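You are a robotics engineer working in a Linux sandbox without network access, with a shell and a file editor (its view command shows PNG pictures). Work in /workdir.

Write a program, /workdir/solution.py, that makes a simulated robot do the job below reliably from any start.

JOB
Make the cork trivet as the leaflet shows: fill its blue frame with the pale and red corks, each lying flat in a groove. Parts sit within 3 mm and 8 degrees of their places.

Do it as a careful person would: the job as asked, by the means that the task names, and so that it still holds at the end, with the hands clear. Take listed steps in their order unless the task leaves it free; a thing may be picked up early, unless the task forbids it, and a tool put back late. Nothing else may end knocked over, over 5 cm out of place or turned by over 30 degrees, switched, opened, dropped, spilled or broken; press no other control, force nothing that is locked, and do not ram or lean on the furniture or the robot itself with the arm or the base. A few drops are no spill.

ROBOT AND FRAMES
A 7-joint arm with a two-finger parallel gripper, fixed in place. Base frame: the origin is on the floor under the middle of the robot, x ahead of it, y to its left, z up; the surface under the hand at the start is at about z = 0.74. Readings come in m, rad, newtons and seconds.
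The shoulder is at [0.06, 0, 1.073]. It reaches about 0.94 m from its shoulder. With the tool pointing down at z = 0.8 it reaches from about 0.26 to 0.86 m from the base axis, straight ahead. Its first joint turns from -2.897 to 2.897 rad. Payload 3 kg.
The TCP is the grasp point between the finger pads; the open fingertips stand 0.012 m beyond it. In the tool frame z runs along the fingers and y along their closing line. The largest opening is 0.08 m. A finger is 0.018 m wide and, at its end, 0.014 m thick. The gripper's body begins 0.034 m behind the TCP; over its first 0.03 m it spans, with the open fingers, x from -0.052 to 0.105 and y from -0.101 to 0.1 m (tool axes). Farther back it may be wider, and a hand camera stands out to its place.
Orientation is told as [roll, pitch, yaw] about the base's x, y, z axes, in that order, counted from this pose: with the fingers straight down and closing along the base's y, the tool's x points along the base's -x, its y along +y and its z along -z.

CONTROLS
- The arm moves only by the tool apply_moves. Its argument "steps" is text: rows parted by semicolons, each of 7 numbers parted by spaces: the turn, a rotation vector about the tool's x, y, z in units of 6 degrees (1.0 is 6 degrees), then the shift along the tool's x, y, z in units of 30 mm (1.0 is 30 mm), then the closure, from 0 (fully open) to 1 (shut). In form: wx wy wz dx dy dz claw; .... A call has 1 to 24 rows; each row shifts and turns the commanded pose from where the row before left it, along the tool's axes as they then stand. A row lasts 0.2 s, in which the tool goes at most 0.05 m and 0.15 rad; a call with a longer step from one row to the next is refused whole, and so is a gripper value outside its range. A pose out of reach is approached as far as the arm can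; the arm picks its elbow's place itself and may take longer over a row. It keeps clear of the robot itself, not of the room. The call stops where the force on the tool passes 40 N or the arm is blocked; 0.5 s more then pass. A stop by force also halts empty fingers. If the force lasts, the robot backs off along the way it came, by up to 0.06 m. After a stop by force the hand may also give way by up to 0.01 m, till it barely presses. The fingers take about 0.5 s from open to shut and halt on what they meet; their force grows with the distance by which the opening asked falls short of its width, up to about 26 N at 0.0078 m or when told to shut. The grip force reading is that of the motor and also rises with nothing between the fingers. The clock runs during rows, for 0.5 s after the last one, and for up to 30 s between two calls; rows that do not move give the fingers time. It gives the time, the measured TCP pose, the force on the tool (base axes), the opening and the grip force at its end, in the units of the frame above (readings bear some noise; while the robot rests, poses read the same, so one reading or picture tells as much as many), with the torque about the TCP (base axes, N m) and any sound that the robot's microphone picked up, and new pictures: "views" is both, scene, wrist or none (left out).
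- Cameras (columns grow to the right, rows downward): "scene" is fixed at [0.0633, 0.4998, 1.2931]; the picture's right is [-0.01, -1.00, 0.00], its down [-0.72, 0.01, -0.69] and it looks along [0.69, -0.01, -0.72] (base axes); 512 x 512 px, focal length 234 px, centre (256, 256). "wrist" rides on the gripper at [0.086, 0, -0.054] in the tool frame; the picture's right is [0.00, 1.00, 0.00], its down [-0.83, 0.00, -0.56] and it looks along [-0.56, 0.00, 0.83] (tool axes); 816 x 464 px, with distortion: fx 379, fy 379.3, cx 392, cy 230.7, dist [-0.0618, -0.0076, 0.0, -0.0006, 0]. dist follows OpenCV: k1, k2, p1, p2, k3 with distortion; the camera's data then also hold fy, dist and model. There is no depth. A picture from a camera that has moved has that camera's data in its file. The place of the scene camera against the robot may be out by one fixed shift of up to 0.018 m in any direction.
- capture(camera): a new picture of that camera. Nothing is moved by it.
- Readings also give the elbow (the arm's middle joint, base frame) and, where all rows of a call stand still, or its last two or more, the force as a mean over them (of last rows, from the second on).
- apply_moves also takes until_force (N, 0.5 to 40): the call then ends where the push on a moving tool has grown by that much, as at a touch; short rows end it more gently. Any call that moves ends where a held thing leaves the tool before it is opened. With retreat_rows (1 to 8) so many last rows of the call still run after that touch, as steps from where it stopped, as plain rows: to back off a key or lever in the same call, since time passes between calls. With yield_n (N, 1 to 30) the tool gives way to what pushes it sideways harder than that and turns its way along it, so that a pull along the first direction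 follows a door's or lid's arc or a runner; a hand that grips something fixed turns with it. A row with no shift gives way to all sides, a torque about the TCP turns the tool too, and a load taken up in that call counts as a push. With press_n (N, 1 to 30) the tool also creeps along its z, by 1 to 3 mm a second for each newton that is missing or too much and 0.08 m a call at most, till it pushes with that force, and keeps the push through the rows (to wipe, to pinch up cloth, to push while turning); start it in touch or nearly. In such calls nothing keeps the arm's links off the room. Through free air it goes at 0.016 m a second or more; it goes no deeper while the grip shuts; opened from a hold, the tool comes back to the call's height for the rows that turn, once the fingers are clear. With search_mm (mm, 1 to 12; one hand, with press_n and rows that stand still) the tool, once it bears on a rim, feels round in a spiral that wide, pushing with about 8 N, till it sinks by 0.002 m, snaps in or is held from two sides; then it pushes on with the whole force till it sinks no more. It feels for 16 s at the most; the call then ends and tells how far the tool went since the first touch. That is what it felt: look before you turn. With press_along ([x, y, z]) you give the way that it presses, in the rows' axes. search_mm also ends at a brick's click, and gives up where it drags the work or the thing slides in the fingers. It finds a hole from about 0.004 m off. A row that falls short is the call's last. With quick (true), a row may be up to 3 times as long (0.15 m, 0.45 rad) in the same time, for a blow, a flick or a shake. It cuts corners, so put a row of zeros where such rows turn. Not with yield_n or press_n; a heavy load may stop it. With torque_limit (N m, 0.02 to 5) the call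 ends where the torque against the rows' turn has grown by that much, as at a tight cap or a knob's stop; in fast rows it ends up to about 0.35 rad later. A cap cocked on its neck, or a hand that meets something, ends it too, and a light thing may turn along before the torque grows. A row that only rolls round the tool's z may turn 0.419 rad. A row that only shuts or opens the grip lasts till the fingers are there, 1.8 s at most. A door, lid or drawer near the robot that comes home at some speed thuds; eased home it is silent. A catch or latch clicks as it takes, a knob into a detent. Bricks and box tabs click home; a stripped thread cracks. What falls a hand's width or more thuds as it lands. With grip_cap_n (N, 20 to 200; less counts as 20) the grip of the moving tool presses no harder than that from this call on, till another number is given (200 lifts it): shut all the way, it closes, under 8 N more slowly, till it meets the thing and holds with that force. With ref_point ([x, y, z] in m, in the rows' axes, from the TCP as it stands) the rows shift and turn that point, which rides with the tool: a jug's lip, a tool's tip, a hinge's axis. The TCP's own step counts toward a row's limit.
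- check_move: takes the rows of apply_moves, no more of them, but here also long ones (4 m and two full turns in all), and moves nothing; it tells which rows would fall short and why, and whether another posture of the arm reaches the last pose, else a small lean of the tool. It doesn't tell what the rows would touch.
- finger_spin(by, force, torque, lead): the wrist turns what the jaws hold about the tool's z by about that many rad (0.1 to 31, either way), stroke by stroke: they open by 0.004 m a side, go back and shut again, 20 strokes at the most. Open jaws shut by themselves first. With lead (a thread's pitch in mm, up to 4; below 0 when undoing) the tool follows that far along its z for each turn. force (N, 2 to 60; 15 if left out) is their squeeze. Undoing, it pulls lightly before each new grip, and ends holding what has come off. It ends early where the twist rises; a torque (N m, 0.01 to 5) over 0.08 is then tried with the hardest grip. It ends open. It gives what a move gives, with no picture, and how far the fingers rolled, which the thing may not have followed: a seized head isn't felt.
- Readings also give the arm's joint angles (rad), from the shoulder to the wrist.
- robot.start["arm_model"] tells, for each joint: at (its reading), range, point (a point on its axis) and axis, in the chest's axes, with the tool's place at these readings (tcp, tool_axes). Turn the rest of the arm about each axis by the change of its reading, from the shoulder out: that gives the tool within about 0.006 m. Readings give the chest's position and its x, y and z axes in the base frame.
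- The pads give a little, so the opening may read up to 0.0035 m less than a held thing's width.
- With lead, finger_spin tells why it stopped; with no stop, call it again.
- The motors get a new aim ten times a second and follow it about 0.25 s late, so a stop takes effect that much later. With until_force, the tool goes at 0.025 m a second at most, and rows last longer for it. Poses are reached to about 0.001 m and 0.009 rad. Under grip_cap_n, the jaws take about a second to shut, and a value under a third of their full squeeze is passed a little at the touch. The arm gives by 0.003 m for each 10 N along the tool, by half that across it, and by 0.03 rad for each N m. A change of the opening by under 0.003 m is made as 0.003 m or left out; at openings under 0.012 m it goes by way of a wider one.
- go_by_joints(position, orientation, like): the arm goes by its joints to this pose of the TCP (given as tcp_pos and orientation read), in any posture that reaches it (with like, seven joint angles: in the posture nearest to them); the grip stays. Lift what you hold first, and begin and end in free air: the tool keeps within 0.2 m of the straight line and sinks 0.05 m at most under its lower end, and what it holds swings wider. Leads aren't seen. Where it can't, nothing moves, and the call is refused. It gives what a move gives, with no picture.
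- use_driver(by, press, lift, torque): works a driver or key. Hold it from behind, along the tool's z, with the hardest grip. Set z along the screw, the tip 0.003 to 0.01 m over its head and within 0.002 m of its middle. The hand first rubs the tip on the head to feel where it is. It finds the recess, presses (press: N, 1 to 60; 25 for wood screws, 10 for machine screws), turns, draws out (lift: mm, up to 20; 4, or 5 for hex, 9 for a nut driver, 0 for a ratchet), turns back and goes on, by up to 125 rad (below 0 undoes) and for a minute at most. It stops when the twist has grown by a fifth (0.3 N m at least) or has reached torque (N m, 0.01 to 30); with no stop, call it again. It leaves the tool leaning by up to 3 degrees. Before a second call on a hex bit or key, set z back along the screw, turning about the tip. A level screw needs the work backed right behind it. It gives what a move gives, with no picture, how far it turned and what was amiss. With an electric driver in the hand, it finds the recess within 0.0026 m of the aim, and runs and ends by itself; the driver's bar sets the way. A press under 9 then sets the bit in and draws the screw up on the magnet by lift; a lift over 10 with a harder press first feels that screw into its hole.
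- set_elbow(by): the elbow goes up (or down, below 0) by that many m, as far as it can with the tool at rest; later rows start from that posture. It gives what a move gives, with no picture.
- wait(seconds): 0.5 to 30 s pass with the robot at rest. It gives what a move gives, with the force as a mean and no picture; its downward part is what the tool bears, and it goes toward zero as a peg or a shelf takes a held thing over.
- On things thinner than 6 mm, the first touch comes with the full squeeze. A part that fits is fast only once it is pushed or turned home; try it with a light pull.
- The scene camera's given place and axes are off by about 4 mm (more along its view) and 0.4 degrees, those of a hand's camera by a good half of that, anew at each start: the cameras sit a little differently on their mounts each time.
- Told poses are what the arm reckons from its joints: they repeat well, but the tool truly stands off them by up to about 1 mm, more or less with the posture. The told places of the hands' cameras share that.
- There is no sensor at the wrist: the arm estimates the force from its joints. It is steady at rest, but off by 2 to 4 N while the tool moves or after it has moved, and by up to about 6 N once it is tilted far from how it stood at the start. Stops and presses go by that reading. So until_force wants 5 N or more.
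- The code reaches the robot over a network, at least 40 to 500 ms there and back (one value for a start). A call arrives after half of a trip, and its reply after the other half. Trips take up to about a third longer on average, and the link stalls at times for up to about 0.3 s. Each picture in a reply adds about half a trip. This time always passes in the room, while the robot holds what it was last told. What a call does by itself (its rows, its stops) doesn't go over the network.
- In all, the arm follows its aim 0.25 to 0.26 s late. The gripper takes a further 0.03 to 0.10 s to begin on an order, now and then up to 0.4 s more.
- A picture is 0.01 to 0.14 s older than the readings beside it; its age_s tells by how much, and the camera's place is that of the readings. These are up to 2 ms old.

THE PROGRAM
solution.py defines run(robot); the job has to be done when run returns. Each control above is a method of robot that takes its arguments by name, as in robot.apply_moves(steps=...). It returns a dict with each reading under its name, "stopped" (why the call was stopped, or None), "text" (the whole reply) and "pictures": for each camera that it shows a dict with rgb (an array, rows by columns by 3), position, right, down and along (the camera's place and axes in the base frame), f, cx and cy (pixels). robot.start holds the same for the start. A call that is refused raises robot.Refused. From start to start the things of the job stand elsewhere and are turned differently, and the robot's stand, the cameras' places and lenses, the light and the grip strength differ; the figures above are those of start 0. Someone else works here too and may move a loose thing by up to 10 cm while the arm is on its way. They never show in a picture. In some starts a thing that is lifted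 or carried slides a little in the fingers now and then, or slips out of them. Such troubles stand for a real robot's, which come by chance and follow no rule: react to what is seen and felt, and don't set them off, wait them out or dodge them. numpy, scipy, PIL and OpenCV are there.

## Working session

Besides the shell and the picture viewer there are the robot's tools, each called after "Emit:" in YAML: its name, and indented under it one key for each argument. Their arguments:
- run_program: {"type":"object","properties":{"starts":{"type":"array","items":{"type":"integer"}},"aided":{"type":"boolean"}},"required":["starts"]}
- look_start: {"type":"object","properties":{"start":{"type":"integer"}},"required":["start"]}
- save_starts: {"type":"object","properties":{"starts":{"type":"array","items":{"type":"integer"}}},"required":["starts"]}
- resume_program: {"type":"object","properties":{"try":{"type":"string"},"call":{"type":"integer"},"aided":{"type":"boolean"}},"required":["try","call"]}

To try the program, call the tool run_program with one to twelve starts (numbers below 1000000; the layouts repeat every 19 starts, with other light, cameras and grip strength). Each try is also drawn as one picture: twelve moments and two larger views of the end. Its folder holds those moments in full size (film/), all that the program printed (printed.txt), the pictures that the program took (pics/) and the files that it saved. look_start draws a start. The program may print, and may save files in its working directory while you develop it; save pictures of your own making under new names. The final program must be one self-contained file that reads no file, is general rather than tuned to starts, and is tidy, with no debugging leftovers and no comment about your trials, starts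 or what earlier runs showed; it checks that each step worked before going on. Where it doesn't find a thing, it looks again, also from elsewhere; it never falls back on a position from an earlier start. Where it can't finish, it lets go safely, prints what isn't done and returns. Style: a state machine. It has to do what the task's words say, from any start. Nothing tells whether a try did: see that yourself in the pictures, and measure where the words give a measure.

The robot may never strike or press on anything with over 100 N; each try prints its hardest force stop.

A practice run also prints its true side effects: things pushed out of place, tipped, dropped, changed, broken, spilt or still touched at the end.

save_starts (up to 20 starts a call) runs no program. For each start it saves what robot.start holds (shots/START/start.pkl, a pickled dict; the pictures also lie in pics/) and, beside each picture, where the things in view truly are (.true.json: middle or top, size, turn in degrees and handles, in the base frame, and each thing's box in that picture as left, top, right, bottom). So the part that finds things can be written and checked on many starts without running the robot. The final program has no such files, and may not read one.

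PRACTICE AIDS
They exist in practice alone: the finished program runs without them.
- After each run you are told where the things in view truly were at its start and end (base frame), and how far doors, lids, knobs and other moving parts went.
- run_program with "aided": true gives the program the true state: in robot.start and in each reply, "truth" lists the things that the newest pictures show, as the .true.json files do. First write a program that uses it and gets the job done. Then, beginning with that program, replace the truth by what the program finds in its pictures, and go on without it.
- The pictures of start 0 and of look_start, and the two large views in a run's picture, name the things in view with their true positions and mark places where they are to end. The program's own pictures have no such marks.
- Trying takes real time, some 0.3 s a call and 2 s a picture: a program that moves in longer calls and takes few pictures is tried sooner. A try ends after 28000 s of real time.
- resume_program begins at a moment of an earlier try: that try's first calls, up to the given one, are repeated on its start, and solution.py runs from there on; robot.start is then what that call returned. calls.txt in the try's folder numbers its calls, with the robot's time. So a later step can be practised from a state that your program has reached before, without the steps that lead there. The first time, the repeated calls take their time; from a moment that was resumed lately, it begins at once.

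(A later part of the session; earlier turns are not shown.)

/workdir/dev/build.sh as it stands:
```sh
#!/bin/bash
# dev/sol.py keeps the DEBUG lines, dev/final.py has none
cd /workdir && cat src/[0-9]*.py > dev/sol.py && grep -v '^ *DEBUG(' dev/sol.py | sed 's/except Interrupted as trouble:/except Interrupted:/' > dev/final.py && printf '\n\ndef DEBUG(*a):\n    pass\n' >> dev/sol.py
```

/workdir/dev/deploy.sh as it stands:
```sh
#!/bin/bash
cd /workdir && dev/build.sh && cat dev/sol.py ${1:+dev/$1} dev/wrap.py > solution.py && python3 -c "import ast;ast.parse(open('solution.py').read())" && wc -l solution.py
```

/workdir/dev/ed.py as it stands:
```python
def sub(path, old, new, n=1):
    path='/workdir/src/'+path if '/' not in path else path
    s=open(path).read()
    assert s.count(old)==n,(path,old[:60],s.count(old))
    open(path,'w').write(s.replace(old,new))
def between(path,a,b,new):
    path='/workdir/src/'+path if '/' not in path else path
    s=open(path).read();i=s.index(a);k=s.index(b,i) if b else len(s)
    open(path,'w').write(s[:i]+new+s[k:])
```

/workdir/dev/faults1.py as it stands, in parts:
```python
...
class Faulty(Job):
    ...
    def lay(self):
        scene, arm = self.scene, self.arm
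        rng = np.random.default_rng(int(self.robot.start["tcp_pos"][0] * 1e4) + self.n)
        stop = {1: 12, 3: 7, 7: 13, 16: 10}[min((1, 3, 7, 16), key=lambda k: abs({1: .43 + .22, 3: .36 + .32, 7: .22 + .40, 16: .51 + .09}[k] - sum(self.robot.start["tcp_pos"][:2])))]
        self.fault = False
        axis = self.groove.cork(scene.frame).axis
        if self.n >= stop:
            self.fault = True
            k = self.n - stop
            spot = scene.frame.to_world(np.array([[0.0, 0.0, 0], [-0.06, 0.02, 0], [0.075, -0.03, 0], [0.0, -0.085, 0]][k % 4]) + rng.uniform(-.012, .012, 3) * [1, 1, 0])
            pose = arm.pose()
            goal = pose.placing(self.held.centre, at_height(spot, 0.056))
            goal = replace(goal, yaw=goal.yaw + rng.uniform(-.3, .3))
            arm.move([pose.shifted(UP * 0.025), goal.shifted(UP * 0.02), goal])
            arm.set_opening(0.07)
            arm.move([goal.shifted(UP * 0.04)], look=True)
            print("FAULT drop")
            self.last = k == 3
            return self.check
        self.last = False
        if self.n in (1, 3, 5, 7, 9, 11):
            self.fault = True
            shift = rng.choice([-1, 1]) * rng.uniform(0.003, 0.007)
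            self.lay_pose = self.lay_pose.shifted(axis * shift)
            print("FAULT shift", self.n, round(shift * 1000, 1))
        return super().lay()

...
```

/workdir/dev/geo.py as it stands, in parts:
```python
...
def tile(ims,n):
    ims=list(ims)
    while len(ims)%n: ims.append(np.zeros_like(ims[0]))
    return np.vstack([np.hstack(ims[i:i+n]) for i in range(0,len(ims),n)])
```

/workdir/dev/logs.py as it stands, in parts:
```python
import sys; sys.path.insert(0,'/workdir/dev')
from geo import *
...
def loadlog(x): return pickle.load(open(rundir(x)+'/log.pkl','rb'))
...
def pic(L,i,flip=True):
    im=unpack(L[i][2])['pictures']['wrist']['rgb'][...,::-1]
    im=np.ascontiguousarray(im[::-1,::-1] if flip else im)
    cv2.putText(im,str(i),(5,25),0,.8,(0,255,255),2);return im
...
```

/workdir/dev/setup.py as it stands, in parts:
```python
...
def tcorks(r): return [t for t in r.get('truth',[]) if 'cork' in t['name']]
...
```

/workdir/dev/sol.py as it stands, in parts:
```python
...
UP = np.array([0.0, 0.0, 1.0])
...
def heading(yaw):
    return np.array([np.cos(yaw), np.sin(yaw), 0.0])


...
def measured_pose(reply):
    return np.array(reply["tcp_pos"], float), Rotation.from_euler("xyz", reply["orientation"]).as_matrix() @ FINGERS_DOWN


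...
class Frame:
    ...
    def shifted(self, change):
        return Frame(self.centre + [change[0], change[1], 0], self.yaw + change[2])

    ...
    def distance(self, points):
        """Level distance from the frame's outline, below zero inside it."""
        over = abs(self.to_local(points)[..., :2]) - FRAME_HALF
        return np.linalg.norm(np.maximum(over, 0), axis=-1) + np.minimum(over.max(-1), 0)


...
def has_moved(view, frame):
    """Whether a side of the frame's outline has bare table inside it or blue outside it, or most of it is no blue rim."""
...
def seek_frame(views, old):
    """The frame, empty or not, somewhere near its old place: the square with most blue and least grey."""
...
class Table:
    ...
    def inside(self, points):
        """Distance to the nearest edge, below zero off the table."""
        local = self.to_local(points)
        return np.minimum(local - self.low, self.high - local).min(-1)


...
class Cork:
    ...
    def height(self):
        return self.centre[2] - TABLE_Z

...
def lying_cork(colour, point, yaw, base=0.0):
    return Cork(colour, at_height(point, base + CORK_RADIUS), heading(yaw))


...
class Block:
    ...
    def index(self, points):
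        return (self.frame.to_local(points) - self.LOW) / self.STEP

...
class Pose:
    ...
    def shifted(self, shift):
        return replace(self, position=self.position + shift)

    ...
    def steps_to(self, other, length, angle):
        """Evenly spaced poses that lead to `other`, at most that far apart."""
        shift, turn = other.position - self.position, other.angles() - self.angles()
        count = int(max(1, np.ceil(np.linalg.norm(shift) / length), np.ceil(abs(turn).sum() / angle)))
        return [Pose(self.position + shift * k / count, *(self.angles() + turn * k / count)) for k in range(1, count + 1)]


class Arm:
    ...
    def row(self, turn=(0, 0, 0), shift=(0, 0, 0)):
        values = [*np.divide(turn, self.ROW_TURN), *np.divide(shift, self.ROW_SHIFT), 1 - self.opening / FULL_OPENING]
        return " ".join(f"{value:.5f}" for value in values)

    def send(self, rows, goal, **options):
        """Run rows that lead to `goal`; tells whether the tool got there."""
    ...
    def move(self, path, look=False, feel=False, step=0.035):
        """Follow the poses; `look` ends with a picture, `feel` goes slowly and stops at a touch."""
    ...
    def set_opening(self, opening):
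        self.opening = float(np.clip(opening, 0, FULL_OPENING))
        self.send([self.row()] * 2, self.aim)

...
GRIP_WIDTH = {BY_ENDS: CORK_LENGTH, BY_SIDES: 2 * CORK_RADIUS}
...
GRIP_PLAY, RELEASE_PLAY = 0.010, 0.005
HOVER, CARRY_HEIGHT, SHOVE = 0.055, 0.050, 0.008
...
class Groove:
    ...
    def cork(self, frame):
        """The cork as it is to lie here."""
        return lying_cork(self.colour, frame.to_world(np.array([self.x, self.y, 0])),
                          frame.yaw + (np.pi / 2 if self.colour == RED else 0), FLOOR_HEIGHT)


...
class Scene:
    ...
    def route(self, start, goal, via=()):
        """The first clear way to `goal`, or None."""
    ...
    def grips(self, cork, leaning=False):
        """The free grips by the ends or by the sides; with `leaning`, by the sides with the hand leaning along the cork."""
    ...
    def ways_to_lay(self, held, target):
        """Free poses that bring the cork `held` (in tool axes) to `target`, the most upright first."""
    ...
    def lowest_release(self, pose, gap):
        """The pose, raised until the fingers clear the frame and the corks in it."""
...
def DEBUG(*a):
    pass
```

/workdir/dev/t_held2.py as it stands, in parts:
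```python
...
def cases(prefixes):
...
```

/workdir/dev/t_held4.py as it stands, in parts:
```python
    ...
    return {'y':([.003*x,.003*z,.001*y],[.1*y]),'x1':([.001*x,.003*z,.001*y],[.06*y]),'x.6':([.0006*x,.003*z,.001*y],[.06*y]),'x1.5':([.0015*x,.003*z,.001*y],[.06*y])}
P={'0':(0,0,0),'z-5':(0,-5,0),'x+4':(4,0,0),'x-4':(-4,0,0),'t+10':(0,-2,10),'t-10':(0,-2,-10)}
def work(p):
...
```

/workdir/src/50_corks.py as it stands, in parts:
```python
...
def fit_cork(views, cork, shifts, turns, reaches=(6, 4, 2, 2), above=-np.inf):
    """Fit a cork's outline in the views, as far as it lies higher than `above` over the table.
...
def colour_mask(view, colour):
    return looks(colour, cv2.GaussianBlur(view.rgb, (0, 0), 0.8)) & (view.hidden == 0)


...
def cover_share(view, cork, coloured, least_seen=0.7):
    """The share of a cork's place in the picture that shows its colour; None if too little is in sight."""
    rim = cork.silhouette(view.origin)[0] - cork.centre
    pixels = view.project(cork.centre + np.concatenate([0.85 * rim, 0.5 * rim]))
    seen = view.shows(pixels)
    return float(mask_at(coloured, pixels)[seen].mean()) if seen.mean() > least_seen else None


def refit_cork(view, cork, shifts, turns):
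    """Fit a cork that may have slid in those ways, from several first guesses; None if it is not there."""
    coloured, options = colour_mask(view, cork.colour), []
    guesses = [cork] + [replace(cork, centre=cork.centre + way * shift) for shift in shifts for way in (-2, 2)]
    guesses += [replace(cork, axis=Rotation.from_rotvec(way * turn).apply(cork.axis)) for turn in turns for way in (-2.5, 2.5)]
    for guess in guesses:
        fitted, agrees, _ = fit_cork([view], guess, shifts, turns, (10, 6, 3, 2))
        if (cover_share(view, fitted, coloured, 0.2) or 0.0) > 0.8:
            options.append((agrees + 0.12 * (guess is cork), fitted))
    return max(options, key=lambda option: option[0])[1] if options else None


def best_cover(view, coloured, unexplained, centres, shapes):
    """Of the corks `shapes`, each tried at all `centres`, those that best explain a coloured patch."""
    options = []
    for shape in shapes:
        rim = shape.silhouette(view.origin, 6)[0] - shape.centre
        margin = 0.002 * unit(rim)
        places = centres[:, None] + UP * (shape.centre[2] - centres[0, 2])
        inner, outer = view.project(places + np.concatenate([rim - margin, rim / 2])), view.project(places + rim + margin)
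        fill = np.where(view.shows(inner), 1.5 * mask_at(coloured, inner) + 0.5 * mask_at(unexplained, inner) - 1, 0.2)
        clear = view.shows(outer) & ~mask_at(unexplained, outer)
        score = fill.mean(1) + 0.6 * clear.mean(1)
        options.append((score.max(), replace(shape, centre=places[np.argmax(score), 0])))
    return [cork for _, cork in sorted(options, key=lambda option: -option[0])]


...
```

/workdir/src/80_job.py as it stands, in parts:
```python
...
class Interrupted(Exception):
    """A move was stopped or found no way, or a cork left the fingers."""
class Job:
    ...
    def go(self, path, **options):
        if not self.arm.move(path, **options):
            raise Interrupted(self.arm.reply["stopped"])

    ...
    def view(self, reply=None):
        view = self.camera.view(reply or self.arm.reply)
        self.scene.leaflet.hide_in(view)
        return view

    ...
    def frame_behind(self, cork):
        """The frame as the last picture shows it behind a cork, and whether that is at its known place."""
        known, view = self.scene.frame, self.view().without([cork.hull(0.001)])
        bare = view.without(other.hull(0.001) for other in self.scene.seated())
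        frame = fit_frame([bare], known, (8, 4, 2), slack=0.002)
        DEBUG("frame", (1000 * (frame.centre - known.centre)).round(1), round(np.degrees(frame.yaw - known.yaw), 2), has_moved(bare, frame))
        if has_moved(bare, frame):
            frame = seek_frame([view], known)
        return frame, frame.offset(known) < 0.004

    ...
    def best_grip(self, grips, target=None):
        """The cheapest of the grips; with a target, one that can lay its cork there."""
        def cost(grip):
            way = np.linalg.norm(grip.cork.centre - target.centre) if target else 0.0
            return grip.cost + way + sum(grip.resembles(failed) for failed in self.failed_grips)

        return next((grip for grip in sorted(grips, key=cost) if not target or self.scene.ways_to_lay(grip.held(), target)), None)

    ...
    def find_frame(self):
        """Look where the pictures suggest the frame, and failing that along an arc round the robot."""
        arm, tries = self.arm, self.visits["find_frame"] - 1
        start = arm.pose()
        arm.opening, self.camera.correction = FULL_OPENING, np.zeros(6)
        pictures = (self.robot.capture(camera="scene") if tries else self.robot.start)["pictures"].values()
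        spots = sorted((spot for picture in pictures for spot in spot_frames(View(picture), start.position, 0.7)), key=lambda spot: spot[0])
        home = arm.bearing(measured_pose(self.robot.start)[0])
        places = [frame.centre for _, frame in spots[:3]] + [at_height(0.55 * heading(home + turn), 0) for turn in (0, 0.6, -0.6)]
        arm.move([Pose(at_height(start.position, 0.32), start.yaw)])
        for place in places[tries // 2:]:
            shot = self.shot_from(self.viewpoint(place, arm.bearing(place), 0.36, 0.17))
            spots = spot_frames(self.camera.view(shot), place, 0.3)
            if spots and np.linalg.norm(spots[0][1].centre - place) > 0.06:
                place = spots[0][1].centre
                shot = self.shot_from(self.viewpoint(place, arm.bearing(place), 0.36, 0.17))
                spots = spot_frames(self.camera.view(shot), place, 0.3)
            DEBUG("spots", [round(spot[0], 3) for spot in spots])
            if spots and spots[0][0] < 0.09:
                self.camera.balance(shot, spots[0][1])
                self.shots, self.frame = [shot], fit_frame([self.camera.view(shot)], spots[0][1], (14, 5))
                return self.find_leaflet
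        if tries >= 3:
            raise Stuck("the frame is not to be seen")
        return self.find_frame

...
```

View /workdir/my/a.png

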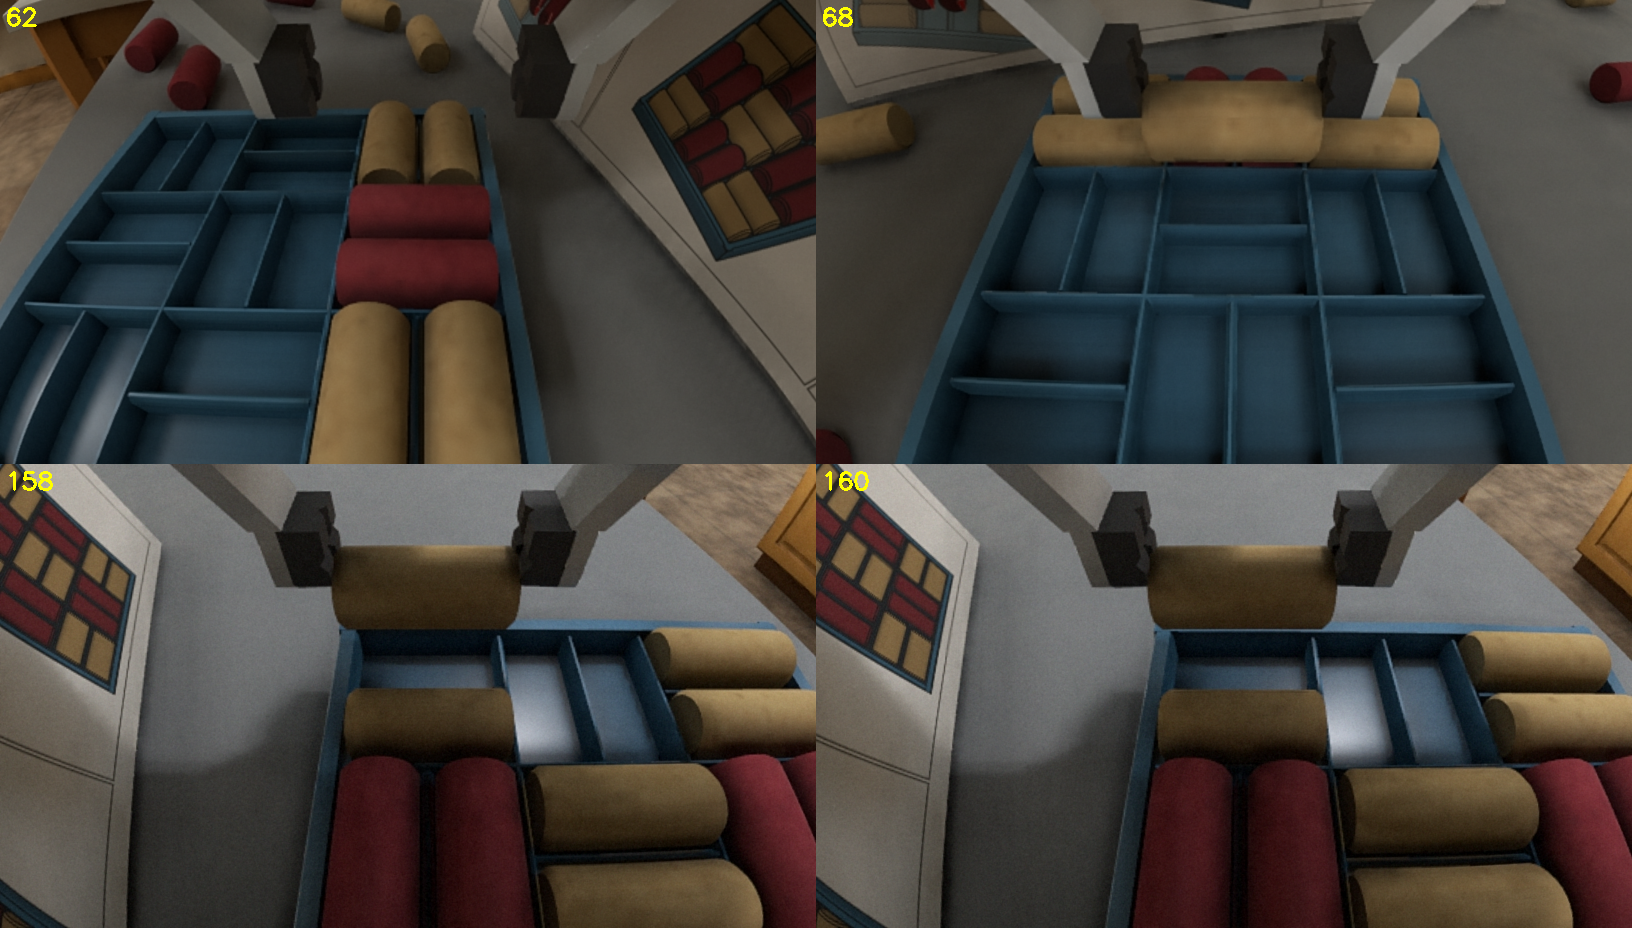

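```bash
cd /workdir; python3 - <<'E'
import sys;sys.path.insert(0,'dev')
from ed import *
sub('80_job.py','''        if has_moved(bare, frame):
            frame = seek_frame([view], known)
''','''        if has_moved(bare, frame):
            frame = seek_frame([view], known) if has_moved(bare, known) else known
''')
E
cat > dev/faults2.py <<'E'


# ---- DEV: deliberate faults
MODE = "shift"


class Faulty(Job):
    def __init__(self, robot):
        super().__init__(robot)
        self.rng = np.random.default_rng(int(robot.start["pictures"]["wrist"]["rgb"].sum()))
        self.done = set()

    def once(self, what, chance):
        key = (what, id(self.groove))
        if what not in MODE or key in self.done:
            return False
        self.done.add(key)
        return self.rng.random() < chance

    def approach(self):
        if self.to_groove and self.once("cork", 0.25):
            old = self.grip.cork
            new = lying_cork(old.colour, old.centre + self.rng.uniform(0.01, 0.1) * heading(self.rng.uniform(0, 6.3)), self.rng.uniform(0, 3))
            if self.scene.frame.distance(new.centre) > 0.03 and self.scene.table.inside(new.centre) > 0.03:
                i = self.scene.loose.index(old)
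                self.scene.loose[i] = new
                grip = self.best_grip(self.scene.grips(new))
                if grip:
                    self.grip = grip
                    DEBUG("FAULT cork", (new.centre - old.centre).round(3))
                else:
                    self.scene.loose[i] = old
        return super().approach()

    def carry(self):
        scene, arm = self.scene, self.arm
        if self.once("frame", 0.15):
            old = scene.frame
            scene.frame = old.shifted([*(self.rng.uniform(0.003, 0.1) * heading(scene.table.yaw + self.rng.choice([-1, 1]) * self.rng.uniform(1.5, 2.2)))[:2], self.rng.uniform(-.4, .4) * self.rng.integers(2)])
            DEBUG("FAULT frame", (scene.frame.centre - old.centre).round(3), round(np.degrees(scene.frame.yaw - old.yaw)))
        if self.once("drop", 0.3):
            target = self.groove.cork(scene.frame)
            ways = scene.ways_to_lay(self.held, target)
            goal = ways[0].shifted(UP * (CARRY_HEIGHT - target.height()))
            poses = arm.pose().steps_to(goal, 0.02, 0.13)
            k = int(self.rng.uniform(0.2, 1.0) * len(poses))
            if scene.route(arm.pose(), goal) == [goal] and 0 < k < 24:
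                rows, (position, axes) = [], arm.aim
                for n, pose in enumerate(poses[:k + 1]):
                    if n >= k - 1:
                        arm.opening = GRIP_WIDTH[self.grip.kind] + 0.008
                    rows.append(arm.row(Rotation.from_matrix(axes.T @ pose.axes()).as_rotvec(), (pose.position - position) @ axes))
                    position, axes = pose.position, pose.axes()
                arm.send(rows, (position, axes))
                arm.set_opening(0.0)
                DEBUG("FAULT drop", position.round(3), round(1000 * scene.frame.distance(position)))
                raise Interrupted("dropped")
        return super().carry()

    def lay(self):
        if self.once("shift", 0.35):
            shift = self.rng.choice([-1, 1]) * self.rng.uniform(0.003, 0.006)
            self.lay_pose = self.lay_pose.shifted(self.groove.cork(self.scene.frame).axis * shift)
            DEBUG("FAULT shift", self.scene.grooves.index(self.groove), self.grip.kind, round(shift * 1000, 1))
            arm, width, hover = self.arm, GRIP_WIDTH[self.grip.kind], self.arm.pose()
            release = self.scene.lowest_release(self.lay_pose, width)
            arm.move([release.shifted(UP * max(hover.position[2] - release.position[2] - 0.004, 0.003)), release], feel=True)
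            self.inspected = False
            arm.set_opening(width + RELEASE_PLAY)
            self.go([release.shifted(UP * 0.04)], look=True)
            return self.check
        return super().lay()


def run(robot):
    Faulty(robot).run()
E
dev/deploy.sh faults2.py
```

```text
1941 solution.py
```

Emit:
run_program:
  starts: [19,21,26,30]
  aided: true

```text
start 19: the program ran to its end; ended at 572 s after 249 calls; force stops 0; side effects: none; picture: runs/015_start19/film.png
truly, at the start (base frame, m): trivet frame middle [0.52, 0.44, 0.75], turned -55.0 degrees; pale cork middle [0.697, 0.373, 0.751], turned 50.0 degrees; pale cork middle [0.579, 0.269, 0.751], turned 92.0 degrees; pale cork middle [0.399, 0.662, 0.751], turned -118.0 degrees; pale cork middle [0.633, 0.203, 0.751], turned -106.0 degrees; pale cork middle [0.468, 0.587, 0.751], turned -153.0 degrees; pale cork middle [0.686, 0.292, 0.751], turned 38.0 degrees; pale cork middle [0.849, 0.322, 0.751], turned 21.0 degrees; pale cork middle [0.734, 0.153, 0.751], turned -107.0 degrees; pale cork middle [0.762, 0.21, 0.751], turned 4.0 degrees; pale cork middle [0.347, 0.637, 0.751], turned -143.0 degrees; red cork middle [0.28, 0.676, 0.751], turned 76.0 degrees; red cork middle [0.346, 0.501, 0.751], turned -127.0 degrees; red cork middle [0.64, 0.36, 0.751], turned 72.0 degrees; red cork middle [0.4, 0.545, 0.751], turned 4.0 degrees; red cork middle [0.403, 0.744, 0.751], turned 3.0 degrees
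truly, at the end (base frame, m): trivet frame middle [0.52, 0.44, 0.75], turned -55.0 degrees; pale cork middle [0.543, 0.519, 0.758], turned -11.0 degrees; pale cork middle [0.582, 0.419, 0.758], turned -8.0 degrees; pale cork middle [0.509, 0.433, 0.758], turned -145.0 degrees; pale cork middle [0.459, 0.461, 0.758], turned 35.0 degrees; pale cork middle [0.53, 0.447, 0.758], turned -16.0 degrees; pale cork middle [0.603, 0.435, 0.758], turned -7.0 degrees; pale cork middle [0.496, 0.361, 0.758], turned -146.0 degrees; pale cork middle [0.517, 0.375, 0.758], turned -145.0 degrees; pale cork middle [0.438, 0.446, 0.758], turned -17.0 degrees; pale cork middle [0.523, 0.505, 0.758], turned -12.0 degrees; red cork middle [0.541, 0.408, 0.758], turned -25.0 degrees; red cork middle [0.498, 0.471, 0.758], turned -27.0 degrees; red cork middle [0.569, 0.458, 0.758], turned -23.0 degrees; red cork middle [0.555, 0.48, 0.758], turned -22.0 degrees; red cork middle [0.471, 0.421, 0.758], turned -55.0 degrees
[249] All corks lie in their grooves. | calls 249 cpu 71

start 21: the program ran to its end; ended at 640 s after 249 calls; force stops 0; side effects: none; picture: runs/015_start21/film.png
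truly, at the start (base frame, m): trivet frame middle [0.485, 0.378, 0.75], turned 55.0 degrees; pale cork middle [0.681, 0.331, 0.751], turned 40.0 degrees; pale cork middle [0.563, 0.256, 0.751], turned 81.0 degrees; pale cork middle [0.506, 0.626, 0.751], turned -139.0 degrees; pale cork middle [0.649, 0.162, 0.751], turned -152.0 degrees; pale cork middle [0.49, 0.583, 0.751], turned -129.0 degrees; pale cork middle [0.701, 0.218, 0.751], turned 42.0 degrees; pale cork middle [0.856, 0.196, 0.751], turned 34.0 degrees; pale cork middle [0.676, 0.079, 0.751], turned -111.0 degrees; pale cork middle [0.803, 0.165, 0.751], turned -9.0 degrees; pale cork middle [0.429, 0.625, 0.751], turned 167.0 degrees; red cork middle [0.282, 0.615, 0.751], turned 71.0 degrees; red cork middle [0.33, 0.43, 0.751], turned -144.0 degrees; red cork middle [0.631, 0.3, 0.751], turned 61.0 degrees; red cork middle [0.376, 0.485, 0.751], turned 8.0 degrees; red cork middle [0.352, 0.64, 0.751], turned 1.0 degrees
truly, at the end (base frame, m): trivet frame middle [0.485, 0.378, 0.75], turned 55.0 degrees; pale cork middle [0.474, 0.385, 0.758], turned -143.0 degrees; pale cork middle [0.567, 0.383, 0.758], turned -142.0 degrees; pale cork middle [0.403, 0.373, 0.758], turned 145.0 degrees; pale cork middle [0.507, 0.299, 0.758], turned -143.0 degrees; pale cork middle [0.423, 0.359, 0.758], turned -36.0 degrees; pale cork middle [0.486, 0.313, 0.758], turned -143.0 degrees; pale cork middle [0.463, 0.457, 0.758], turned 144.0 degrees; pale cork middle [0.495, 0.371, 0.758], turned -36.0 degrees; pale cork middle [0.483, 0.443, 0.758], turned 145.0 degrees; pale cork middle [0.547, 0.398, 0.758], turned -142.0 degrees; red cork middle [0.447, 0.326, 0.758], turned 55.0 degrees; red cork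 middle [0.535, 0.359, 0.758], turned 55.0 degrees; red cork middle [0.52, 0.337, 0.758], turned -142.0 degrees; red cork middle [0.508, 0.41, 0.758], turned -142.0 degrees; red cork middle [0.435, 0.397, 0.758], turned -142.0 degrees
[249] All corks lie in their grooves. | calls 249 cpu 99

start 26: the program ran to its end; ended at 580 s after 246 calls; force stops 0; side effects: none; picture: runs/015_start26/film.png
truly, at the start (base frame, m): trivet frame middle [0.513, 0.372, 0.75], turned -45.0 degrees; pale cork middle [0.682, 0.321, 0.751], turned 13.0 degrees; pale cork middle [0.557, 0.218, 0.751], turned 59.0 degrees; pale cork middle [0.385, 0.59, 0.751], turned -113.0 degrees; pale cork middle [0.654, 0.186, 0.751], turned -153.0 degrees; pale cork middle [0.447, 0.555, 0.751], turned -128.0 degrees; pale cork middle [0.802, 0.283, 0.751], turned 33.0 degrees; pale cork middle [0.833, 0.221, 0.751], turned 6.0 degrees; pale cork middle [0.677, 0.081, 0.751], turned -141.0 degrees; pale cork middle [0.774, 0.114, 0.751], turned 49.0 degrees; pale cork middle [0.348, 0.537, 0.751], turned -146.0 degrees; red cork middle [0.287, 0.615, 0.751], turned 29.0 degrees; red cork middle [0.386, 0.443, 0.751], turned -135.0 degrees; red cork middle [0.607, 0.259, 0.751], turned 57.0 degrees; red cork middle [0.436, 0.476, 0.751], turned 20.0 degrees; red cork middle [0.396, 0.676, 0.751], turned 21.0 degrees
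truly, at the end (base frame, m): trivet frame middle [0.513, 0.372, 0.75], turned -45.0 degrees; pale cork middle [0.431, 0.362, 0.758], turned 45.0 degrees; pale cork middle [0.503, 0.435, 0.758], turned -173.0 degrees; pale cork middle [0.504, 0.362, 0.758], turned -173.0 degrees; pale cork middle [0.595, 0.381, 0.758], turned -173.0 degrees; pale cork middle [0.449, 0.379, 0.758], turned -135.0 degrees; pale cork middle [0.505, 0.29, 0.758], turned 45.0 degrees; pale cork middle [0.522, 0.307, 0.758], turned 45.0 degrees; pale cork middle [0.577, 0.363, 0.758], turned 45.0 degrees; pale cork middle [0.521, 0.38, 0.758], turned -135.0 degrees; pale cork middle [0.521, 0.454, 0.758], turned -173.0 degrees; red cork middle [0.486, 0.326, 0.758], turned -45.0 degrees; red cork middle [0.485, 0.398, 0.758], turned -174.0 degrees; red cork middle [0.54, 0.418, 0.758], turned 135.0 degrees; red cork middle [0.558, 0.4, 0.758], turned 135.0 degrees; red cork middle [0.467, 0.345, 0.758], turned -44.0 degrees
[246] All corks lie in their grooves. | calls 246 cpu 63

start 30: the program ran to its end; ended at 682 s after 250 calls; force stops 0; side effects: none; picture: runs/015_start30/film.png
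truly, at the start (base frame, m): trivet frame middle [0.61, 0.307, 0.75], turned -137.0 degrees; pale cork middle [0.767, 0.255, 0.751], turned 35.0 degrees; pale cork middle [0.642, 0.16, 0.751], turned 65.0 degrees; pale cork middle [0.481, 0.53, 0.751], turned -115.0 degrees; pale cork middle [0.701, 0.12, 0.751], turned -149.0 degrees; pale cork middle [0.538, 0.456, 0.751], turned -155.0 degrees; pale cork middle [0.779, 0.163, 0.751], turned 41.0 degrees; pale cork middle [0.881, 0.23, 0.751], turned 60.0 degrees; pale cork middle [0.733, 0.056, 0.751], turned -139.0 degrees; pale cork middle [0.798, 0.066, 0.751], turned 58.0 degrees; pale cork middle [0.421, 0.505, 0.751], turned 179.0 degrees; red cork middle [0.352, 0.57, 0.751], turned 28.0 degrees; red cork middle [0.442, 0.342, 0.751], turned -153.0 degrees; red cork middle [0.731, 0.22, 0.751], turned 36.0 degrees; red cork middle [0.474, 0.428, 0.751], turned 19.0 degrees; red cork middle [0.441, 0.643, 0.751], turned 18.0 degrees
truly, at the end (base frame, m): trivet frame middle [0.61, 0.307, 0.75], turned -137.0 degrees; pale cork middle [0.617, 0.224, 0.758], turned 133.0 degrees; pale cork middle [0.604, 0.389, 0.758], turned -47.0 degrees; pale cork middle [0.674, 0.314, 0.758], turned -47.0 degrees; pale cork middle [0.621, 0.371, 0.758], turned 133.0 degrees; pale cork middle [0.599, 0.244, 0.758], turned 133.0 degrees; pale cork middle [0.546, 0.3, 0.758], turned -47.0 degrees; pale cork middle [0.692, 0.295, 0.758], turned 133.0 degrees; pale cork middle [0.601, 0.316, 0.758], turned -133.0 degrees; pale cork middle [0.62, 0.298, 0.758], turned -47.0 degrees; pale cork middle [0.529, 0.318, 0.758], turned -133.0 degrees; red cork middle [0.638, 0.334, 0.758], turned -133.0 degrees; red cork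 middle [0.584, 0.354, 0.758], turned -133.0 degrees; red cork middle [0.582, 0.281, 0.758], turned -133.0 degrees; red cork middle [0.565, 0.336, 0.758], turned -137.0 degrees; red cork middle [0.637, 0.261, 0.758], turned -55.0 degrees
[250] All corks lie in their grooves. | calls 250 cpu 78
```

```bash
cd /workdir; dev/odd.sh 015 | grep -v 'state roll\|\] roll\|state inspect\|inspect 3 \[\|All corks\|stray pale False -'
```

```text
== 015_start19
[8] calibration 0.5709730882041271
[9] grip ends pale [0.382  0.6736 0.751 ] [61.  0.  0.] moved [-18.9  13.4   0. ] 6.1 14.5
[10] GONE [0.382  0.6736 0.751 ]
[43] FAULT shift 3 ends -4.3
[46] check 1.0 24.7 17.2
[49] groove 3 False 0.89 23.1 15.3 False
[49] state shove
[57] groove 3 False 0.99 18.7 0.4 False
[72] FAULT shift 5 sides 3.1
[81] FAULT shift 6 ends 5.7
[84] check 1.0 24.3 14.6
[87] groove 6 False 1.0 23.4 14.1 False
[87] state shove
[95] groove 6 False 1.0 18.5 1.5 False
[155] FAULT shift 13 ends 4.2
[158] check 0.97 24.5 16.0
[161] groove 13 False 0.99 23.8 15.1 False
[161] stray red False -0.44 (array([0.4909, 0.4738, 0.7763]), 9)
[161] state shove
[169] groove 13 False 0.9 18.8 2.7 False
[169] stray red False -0.44 (array([0.543 , 0.3968, 0.7768]), 4)
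[175] FAULT shift 14 ends -5.2
[178] check 1.0 24.6 15.6
[181] groove 14 False 0.8 23.7 15.4 False
[181] stray red False -0.44 (array([0.4907, 0.4738, 0.7762]), 13)
[181] state shove
[189] groove 14 False 0.94 18.5 1.4 False
[189] stray red False -0.44 (array([0.5433, 0.3966, 0.7765]), 4)
[204] FAULT shift 15 ends 4.8
[207] check 0.97 25.1 18.9
[210] groove 13 True 0.93 19.1 4.7 False
[210] groove 15 False 0.98 24.8 16.9 False
[210] stray red False -0.45 (array([0.4904, 0.473 , 0.7776]), 8)
[210] state shove
[218] groove 15 False 0.96 19.2 2.3 False
[218] stray red False -0.44 (array([0.4898, 0.4731, 0.7782]), 9)
[234] aim (array([ 2.4, -0.3,  0.5]), (0.1))
[234] FAULT shift 17 ends -5.1
[237] check 1.0 24.9 18.8
[240] groove 17 False 0.97 24.4 18.3 False
[240] stray red False -0.36 (array([0.5564, 0.463 , 0.7752]), 12)
[240] state shove
[248] groove 17 False 0.95 18.9 1.4 False
[248] stray red False -0.39 (array([0.4792, 0.4098, 0.7762]), 3)
== 015_start21
[23] FAULT shift 1 sides 3.3
[41] FAULT shift 3 ends -3.5
[60] lay 3 TOUCH 0.8 [ 0.  -0.4  3. ]
[68] FAULT shift 6 ends 4.6
[71] check 1.0 24.4 15.9
[74] groove 6 False 0.91 23.3 14.8 False
[74] state shove
[82] groove 6 False 0.99 18.5 0.9 False
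[88] FAULT shift 7 ends 4.8
[91] check 1.0 23.4 16.3
[94] groove 7 False 0.96 23.2 13.6 False
[94] state shove
[102] groove 7 False 0.99 18.0 0.6 False
[108] FAULT shift 8 ends -4.5
[111] check 0.95 24.2 15.7
[114] groove 8 False 1.0 23.5 15.9 False
[114] state shove
[122] groove 8 False 1.0 18.4 2.7 False
[146] FAULT shift 11 ends -4.9
[149] check 1.0 24.0 15.2
[152] groove 11 False 1.0 23.2 15.3 False
[152] state shove
[160] groove 11 False 0.96 18.1 1.5 False
[166] FAULT shift 12 sides -5.3
[169] check 1.0 25.2 14.6
[172] groove 12 False 0.95 23.7 16.8 False
[172] state shove
[180] groove 12 False 0.99 18.4 1.4 False
[200] state put_aside
== 015_start26
[50] FAULT shift 4 sides 5.9
[53] check 1.0 25.1 14.7
[56] groove 4 False 1.0 24.7 18.3 False
[56] state shove
[64] groove 4 False 1.0 18.3 0.7 False
[106] FAULT shift 9 ends -4.1
[109] check 1.0 24.1 15.9
[112] groove 9 False 1.0 23.1 15.1 False
[112] state shove
[120] groove 9 False 1.0 18.1 0.6 False
[126] FAULT shift 10 ends 4.8
[129] check 1.0 24.1 15.5
[132] groove 10 False 0.98 23.5 13.2 False
[132] state shove
[140] groove 10 False 1.0 18.2 0.4 False
[147] FAULT shift 11 ends 4.4
[150] check 0.94 23.3 14.0
[153] groove 11 False 0.92 23.1 13.3 False
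[153] stray red False -0.36 (array([0.5416, 0.4037, 0.7756]), 1)
[153] state shove
[161] groove 11 False 0.99 18.3 1.5 False
[199] FAULT shift 15 sides -5.9
[202] check 0.88 24.9 16.7
[205] groove 15 False 0.93 23.7 15.6 False
[205] state shove
[213] groove 15 False 0.79 19.2 0.5 False
[219] FAULT shift 16 ends -4.9
[222] check 1.0 24.9 18.8
[225] groove 16 False 1.0 23.9 18.7 False
[225] state shove
[233] groove 16 False 0.91 18.0 0.4 False
[239] aim (array([ 9. ,  3. , -6.8]), (0.2))
[239] FAULT shift 17 ends 4.0
== 015_start30
[14] FAULT shift 0 ends -4.3
[17] check 1.0 24.8 18.5
[20] groove 0 False 0.95 24.1 16.5 False
[20] state shove
[28] groove 0 False 0.87 18.7 0.2 False
[46] check 0.93 22.3 5.6
[49] groove 2 False 0.97 18.4 0.1 False
[83] FAULT shift 6 ends -4.6
[86] check 1.0 22.9 17.4
[89] groove 6 False 0.98 23.3 14.1 False
[89] state shove
[97] groove 6 False 1.0 18.3 0.5 False
[100] INTERRUPTED TOUCH
[100] state recover
[139] FAULT shift 10 ends -4.2
[166] FAULT shift 13 ends -3.7
[175] FAULT shift 14 sides -3.4
[178] check 0.94 24.7 16.4
[181] groove 14 False 0.99 23.2 15.1 False
[181] state shove
[189] groove 14 False 0.96 18.0 0.4 False
[194] state put_aside
[211] state put_aside
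[224] check 0.77 23.7 11.5
[227] groove 15 False 1.0 18.3 0.8 False
[243] FAULT shift 17 ends 3.0
```

```bash
cd /workdir; grep '^\[9\]\|^\[1[01]\]' runs/015_start19/trace.txt | cut -c1-170; grep '^\[9[8-9]\]\|^\[10[0-9]\]' runs/015_start30/trace.txt | grep -v groove | cut -c1-170;  python3 dev/logs.py calls 015_start30 98 104; python3 - <<'E'
import sys;sys.path.insert(0,'/workdir/dev')
from setup import *
A=loadlog('015_start19');B=loadlog('015_start26');C=loadlog('015_start30')
for i in (8,9,10,11): print(i,[t['centre'] for t in tcorks(A[i][2]) if abs(t['centre'][1]-.66)<.05])
print([t for t in tcorks(C[98][2]) if np.linalg.norm(np.subtract(t['centre'],C[98][2]['tcp_pos']))<.1])
cv2.imwrite('/workdir/my/a.png',tile([pic(A,9),pic(A,10),pic(B,239),pic(B,242),pic(C,98),pic(C,103)],2))
E
```

```text
[9] grip ends pale [0.382  0.6736 0.751 ] [61.  0.  0.] moved [-18.9  13.4   0. ] 6.1 14.5
[9] state choose
[9] state approach
[10] GONE [0.382  0.6736 0.751 ]
[10] state choose
[10] state approach
[11] grip ends pale [0.698  0.3741 0.751 ] [50.  0.  0.] moved [0.  0.6 0. ] 6.5 14.5
[11] state grasp
[98] grip ends pale [0.798  0.0664 0.751 ] [57.  0.  0.] moved [0.7 0.1 0. ] 6.5 14.5
[98] state grasp
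[100] INTERRUPTED stopped in row 9: the force on the tool changed by as much as was asked; the commanded pose now lies on the row's line, as far along as the tool got
[100] state recover
[103] state choose
[103] state inspect
[106] inspect 3 [-0.2 -0.1  0. ] -0.03
[106] stray pale False 0.0 None
[106] stray red False 0.0 None
[106] state choose
[106] state approach
[107] grip ends pale [0.8477 0.0468 0.751 ] [58.  0.  0.] moved [-0.2 -0.   0. ] 6.5 5.6
[107] state grasp
98 272.5 12  P [0.7966, 0.0656, 0.8223] [-0.0, -0.0, 1.0] gap 0.057 0.0 [-0.1, 0.7, -0.6]  
99 274.4 2   [0.7976, 0.066, 0.8077] [-0.0, -0.0, 1.0] gap 0.057 0.1 [0.3, -1.2, -1.0]  
100 277.2 9 F  [0.7991, 0.0665, 0.7736] [-0.01, -0.0, 1.0] gap 0.057 0.1 [0.0, -0.2, 1.4] stopped in row 9: the force on the tool changed by as much as was asked; the commanded pose now lies on the row's line, as far along as the tool got 
101 278.7 3   [0.7989, 0.0666, 0.8137] [-0.01, -0.0, 1.0] gap 0.057 0.0 [0.1, -0.2, -1.2]  
102 280.2 2   [0.7989, 0.0667, 0.8136] [-0.01, -0.0, 1.0] gap 0.08 0.0 [0.2, -0.2, -1.3]  
103 281.3 1  P [0.7989, 0.0667, 0.8136] [-0.01, -0.0, 1.0] gap 0.08 0.1 [0.2, -0.2, -1.2]  
8 [[0.399, 0.662, 0.751], [0.347, 0.637, 0.751], [0.28, 0.676, 0.751]]
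9 [[0.36, 0.686, 0.751], [0.347, 0.637, 0.751], [0.28, 0.676, 0.751]]
10 [[0.326, 0.71, 0.751], [0.347, 0.637, 0.751], [0.28, 0.676, 0.751]]
11 [[0.326, 0.71, 0.751], [0.347, 0.637, 0.751], [0.28, 0.676, 0.751]]
[{'name': 'pale cork', 'centre': [0.798, 0.066, 0.751], 'size': [0.022, 0.022, 0.047], 'yaw': 58.0, 'tilt': 90, 'foot_top_z': [0.74, 0.762]}]
```

View /workdir/my/a.png

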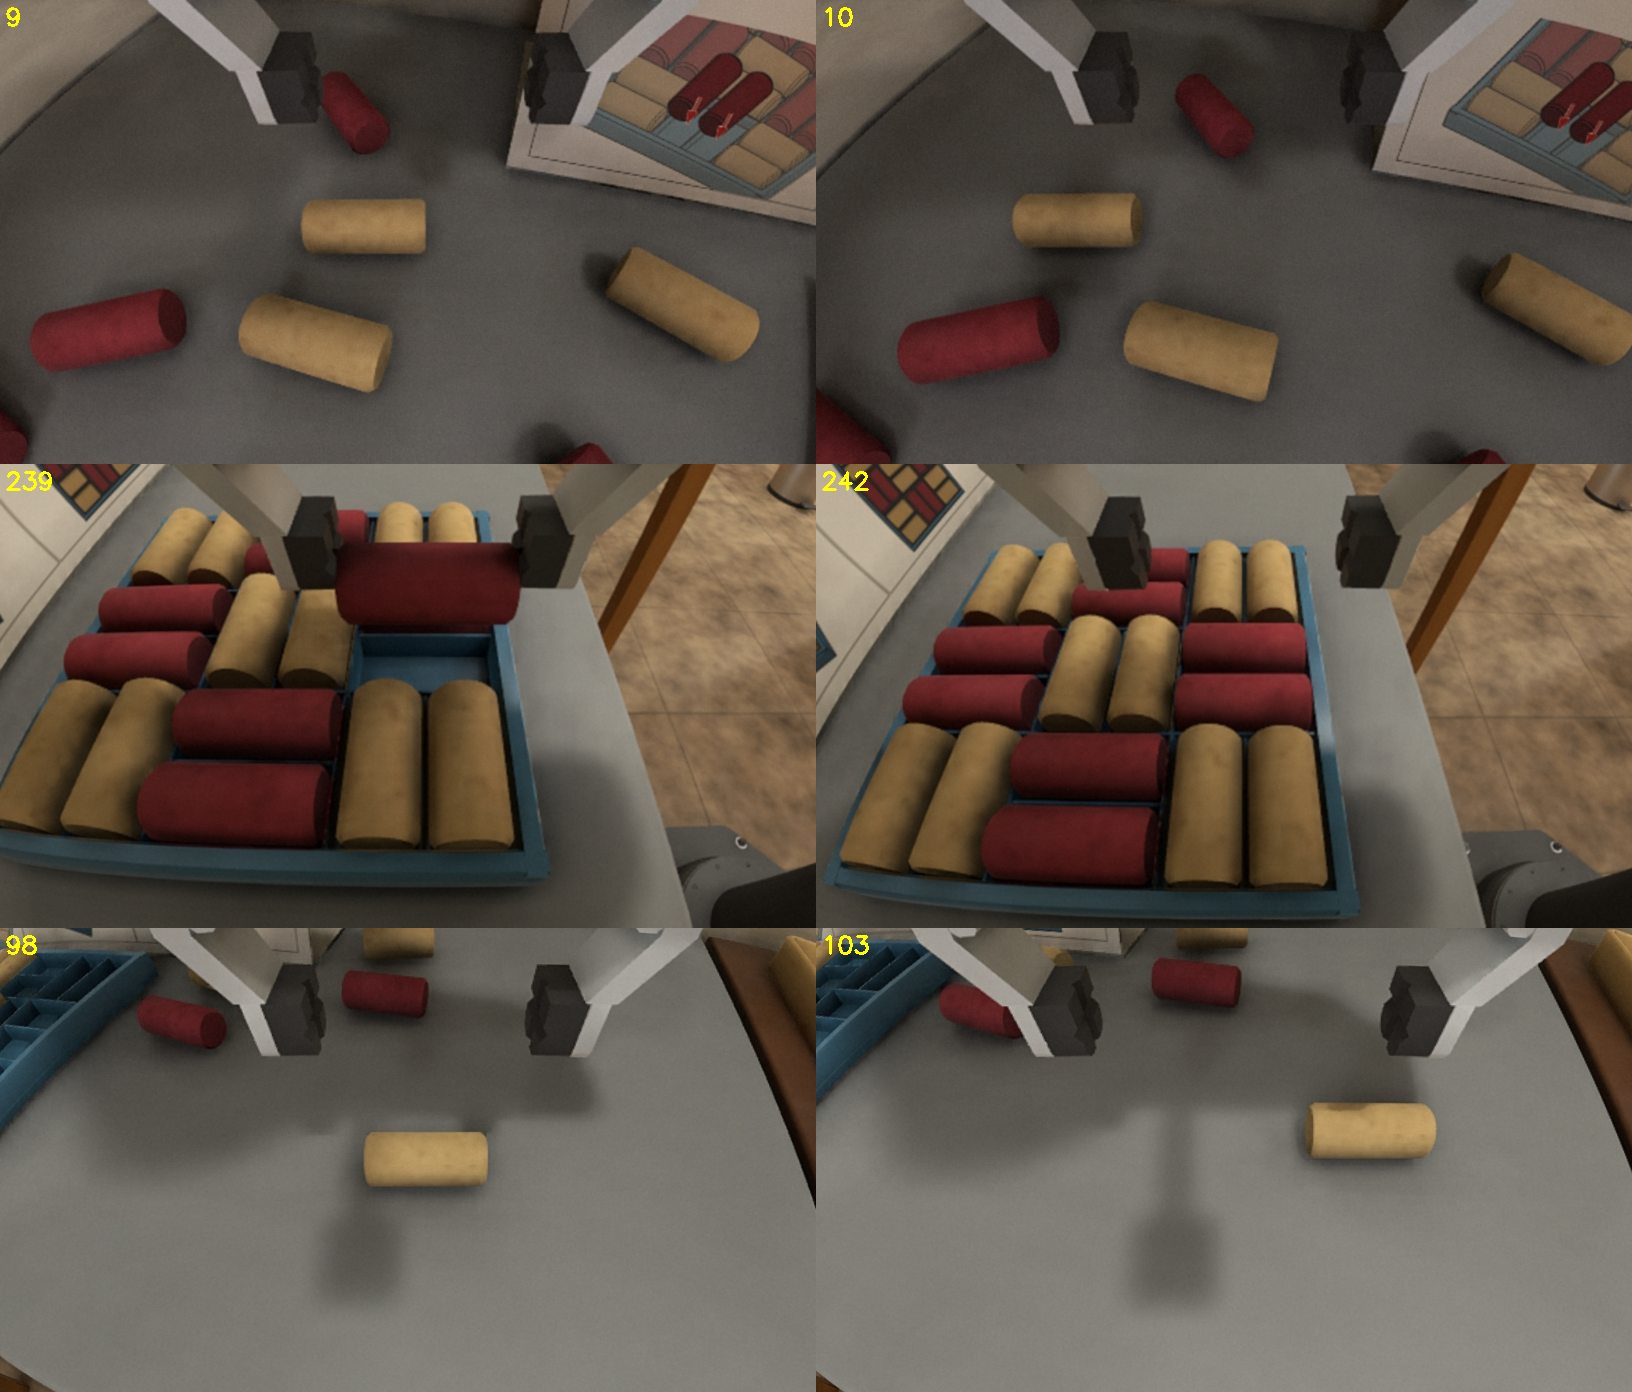

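```bash
cd /workdir; python3 - <<'E'
import sys;sys.path.insert(0,'dev')
from ed import *
between('50_corks.py','def refit_cork','def best_cover','''def refit_cork(view, cork, shifts, turns):
    """Fit a cork that may have slid in those ways, from several first guesses; None if it is not there."""
    coloured, options = colour_mask(view, cork.colour), []
    guesses = [cork] + [replace(cork, centre=cork.centre + way * shift) for shift in shifts for way in (-2, 2)]
    guesses += [replace(cork, axis=Rotation.from_rotvec(way * turn).apply(cork.axis)) for turn in turns for way in (-2.5, 2.5)]
    for guess in guesses:
        fitted, agrees, _ = fit_cork([view], guess, shifts, turns, (10, 6, 3, 2))
        amounts = [*((fitted.centre - cork.centre) @ np.linalg.pinv(shifts)), *(np.cross(cork.axis, fitted.axis) @ np.linalg.pinv(turns))]
        DEBUG2(np.round(amounts, 1), round(agrees, 2), cover_share(view, fitted, coloured, 0.2))
        if (cover_share(view, fitted, coloured, 0.2) or 0.0) > 0.8:
            options.append((agrees - 0.03 * np.sum(np.square(amounts)), fitted))
    return max(options, key=lambda option: option[0])[1] if options else None


''')
E
dev/build.sh; cd dev; python3 - <<'E'
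from t_held2 import *
S.DEBUG2=print
for name,i,kind,j,r,e,tr in cases(['015_start26','012_start25']):
    if (name,i) in (('015_start26',239),('012_start25',77)):
        v=j.camera.view(r);ax=S.measured_pose(r)[1]
        c=S.refit_cork(v,e,(ax*[.002,.001,.003]).T,[.06*ax[:,1]]);print('->',(c.centre-e.centre)@ax*1e3,None if tr is None else (tr-e.centre)@ax*1e3)
E
```

```text
[-0.2 -0.1  1.1 -0. ] 0.79 1.0
[-0.2 -0.1 -0.3 -0. ] 0.25 0.8842105263157894
[-0.2 -0.1  1.1 -0. ] 0.79 1.0
[-0.2 -0.1  1.1 -0. ] 0.79 1.0
[-0.2 -0.1  1.1  0. ] 0.79 1.0
[-0.  0. -2.  0.] 0.14 0.6941176470588235
[-0.3 -0.1  1.1 -0. ] 0.79 1.0
[-0.2 -0.1  1.1  0. ] 0.79 1.0
[-0.2 -0.1  1.1 -0. ] 0.79 1.0
-> [-0.3 -0.1  3.2] [-1.4  0.1  4.6]
[ 4.5  3.  -2.3  0. ] 0.64 0.9425287356321839
[-0.2  0.3 -0.2 -0. ] 0.66 0.9791666666666666
[0.6 0.5 0.6 0. ] 0.41 0.96875
[ 4.3  2.7 -2.2  0. ] 0.61 0.9425287356321839
[ 4.6  3.2 -2.3 -0. ] 0.62 0.9310344827586207
[ 0. -0. -2.  0.] 0.04 0.8588235294117647
[ 0.2  0.5  0.8 -0. ] 0.38 0.96875
[ 4.5  3.  -2.3 -0. ] 0.64 0.9425287356321839
[ 4.5  3.  -2.3 -0. ] 0.64 0.9425287356321839
-> [-0.5  0.3 -0.7] [-0.5  0.5 -1.8]
```

```bash
cd /workdir; python3 - <<'E'
import sys;sys.path.insert(0,'dev')
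from ed import *
between('50_corks.py','def refit_cork','def best_cover','''def refit_cork(view, cork, shifts, turns):
    """Fit a cork that may have slid in those ways, from several first guesses; None if it is not there."""
    guesses = [cork] + [replace(cork, centre=cork.centre + way * shift) for shift in shifts for way in (-2, 2)]
    guesses += [replace(cork, axis=Rotation.from_rotvec(way * turn).apply(cork.axis)) for turn in turns for way in (-2.5, 2.5)]
    fits = [fit_cork([view], guess, shifts, turns, (10, 6, 3, 2)) for guess in guesses]
    fits.append(fit_cork([view], cork, shifts, turns, (4, 3, 2)))
    coloured, options = colour_mask(view, cork.colour), []
    for fitted, agrees, _ in fits:
        oddness = (np.sum(((fitted.centre - cork.centre) @ np.linalg.pinv(shifts)) ** 2)
                   + np.sum((np.cross(cork.axis, fitted.axis) @ np.linalg.pinv(turns)) ** 2))
        if oddness < 25 and (cover_share(view, fitted, coloured, 0.2) or 0.0) > 0.8:
            options.append((agrees - 0.03 * oddness, fitted))
    return max(options, key=lambda option: option[0])[1] if options else None


''')
E
dev/build.sh; cd dev; sed -i "s/    return {'y':.*/    return {'new':([.002*x,.001*y,.003*z],[.06*y])}/; s/'z-5':(0,-5,0)/'z-5':(0,-5,0),'z-9':(0,-9,0)/; s/n%5/n%2/" t_held4.py; python3 t_held4.py 012 013 015; cd ..; sed -i 's/^MODE = .*/MODE = "drop"/' dev/faults2.py; dev/deploy.sh faults2.py
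```

```text
('ends', '0', 'new') 0 rms [0.91 0.96 0.13] max [2.65 4.74 0.4 ]
('ends', 't+10', 'new') 0 rms [1.03 0.9  0.13] max [3.19 2.62 0.4 ]
('ends', 't-10', 'new') 0 rms [1.03 0.9  0.13] max [3.19 2.62 0.4 ]
('ends', 'x+4', 'new') 0 rms [1.45 1.19 0.13] max [4.92 3.78 0.4 ]
('ends', 'x-4', 'new') 0 rms [1.53 0.88 0.13] max [5.16 2.34 0.4 ]
('ends', 'z-5', 'new') 0 rms [1.08 1.02 0.13] max [2.94 2.82 0.4 ]
('ends', 'z-9', 'new') 0 rms [1.14 1.69 0.13] max [3.33 7.52 0.4 ]
('sides', '0', 'new') 0 rms [0.69 0.54 0.48] max [1.68 1.2  1.22]
('sides', 't+10', 'new') 0 rms [1.25 1.28 1.75] max [3.23 2.83 3.97]
('sides', 't-10', 'new') 0 rms [1.22 1.32 4.17] max [ 2.61  4.01 10.4 ]
('sides', 'x+4', 'new') 0 rms [1.09 1.14 1.33] max [2.23 2.37 2.63]
('sides', 'x-4', 'new') 0 rms [1.35 0.9  1.62] max [3.39 2.55 5.15]
('sides', 'z-5', 'new') 0 rms [0.84 0.9  0.96] max [1.9  2.14 2.01]
('sides', 'z-9', 'new') 0 rms [1.19 1.34 1.6 ] max [4.31 4.78 6.73]
1944 solution.py
```

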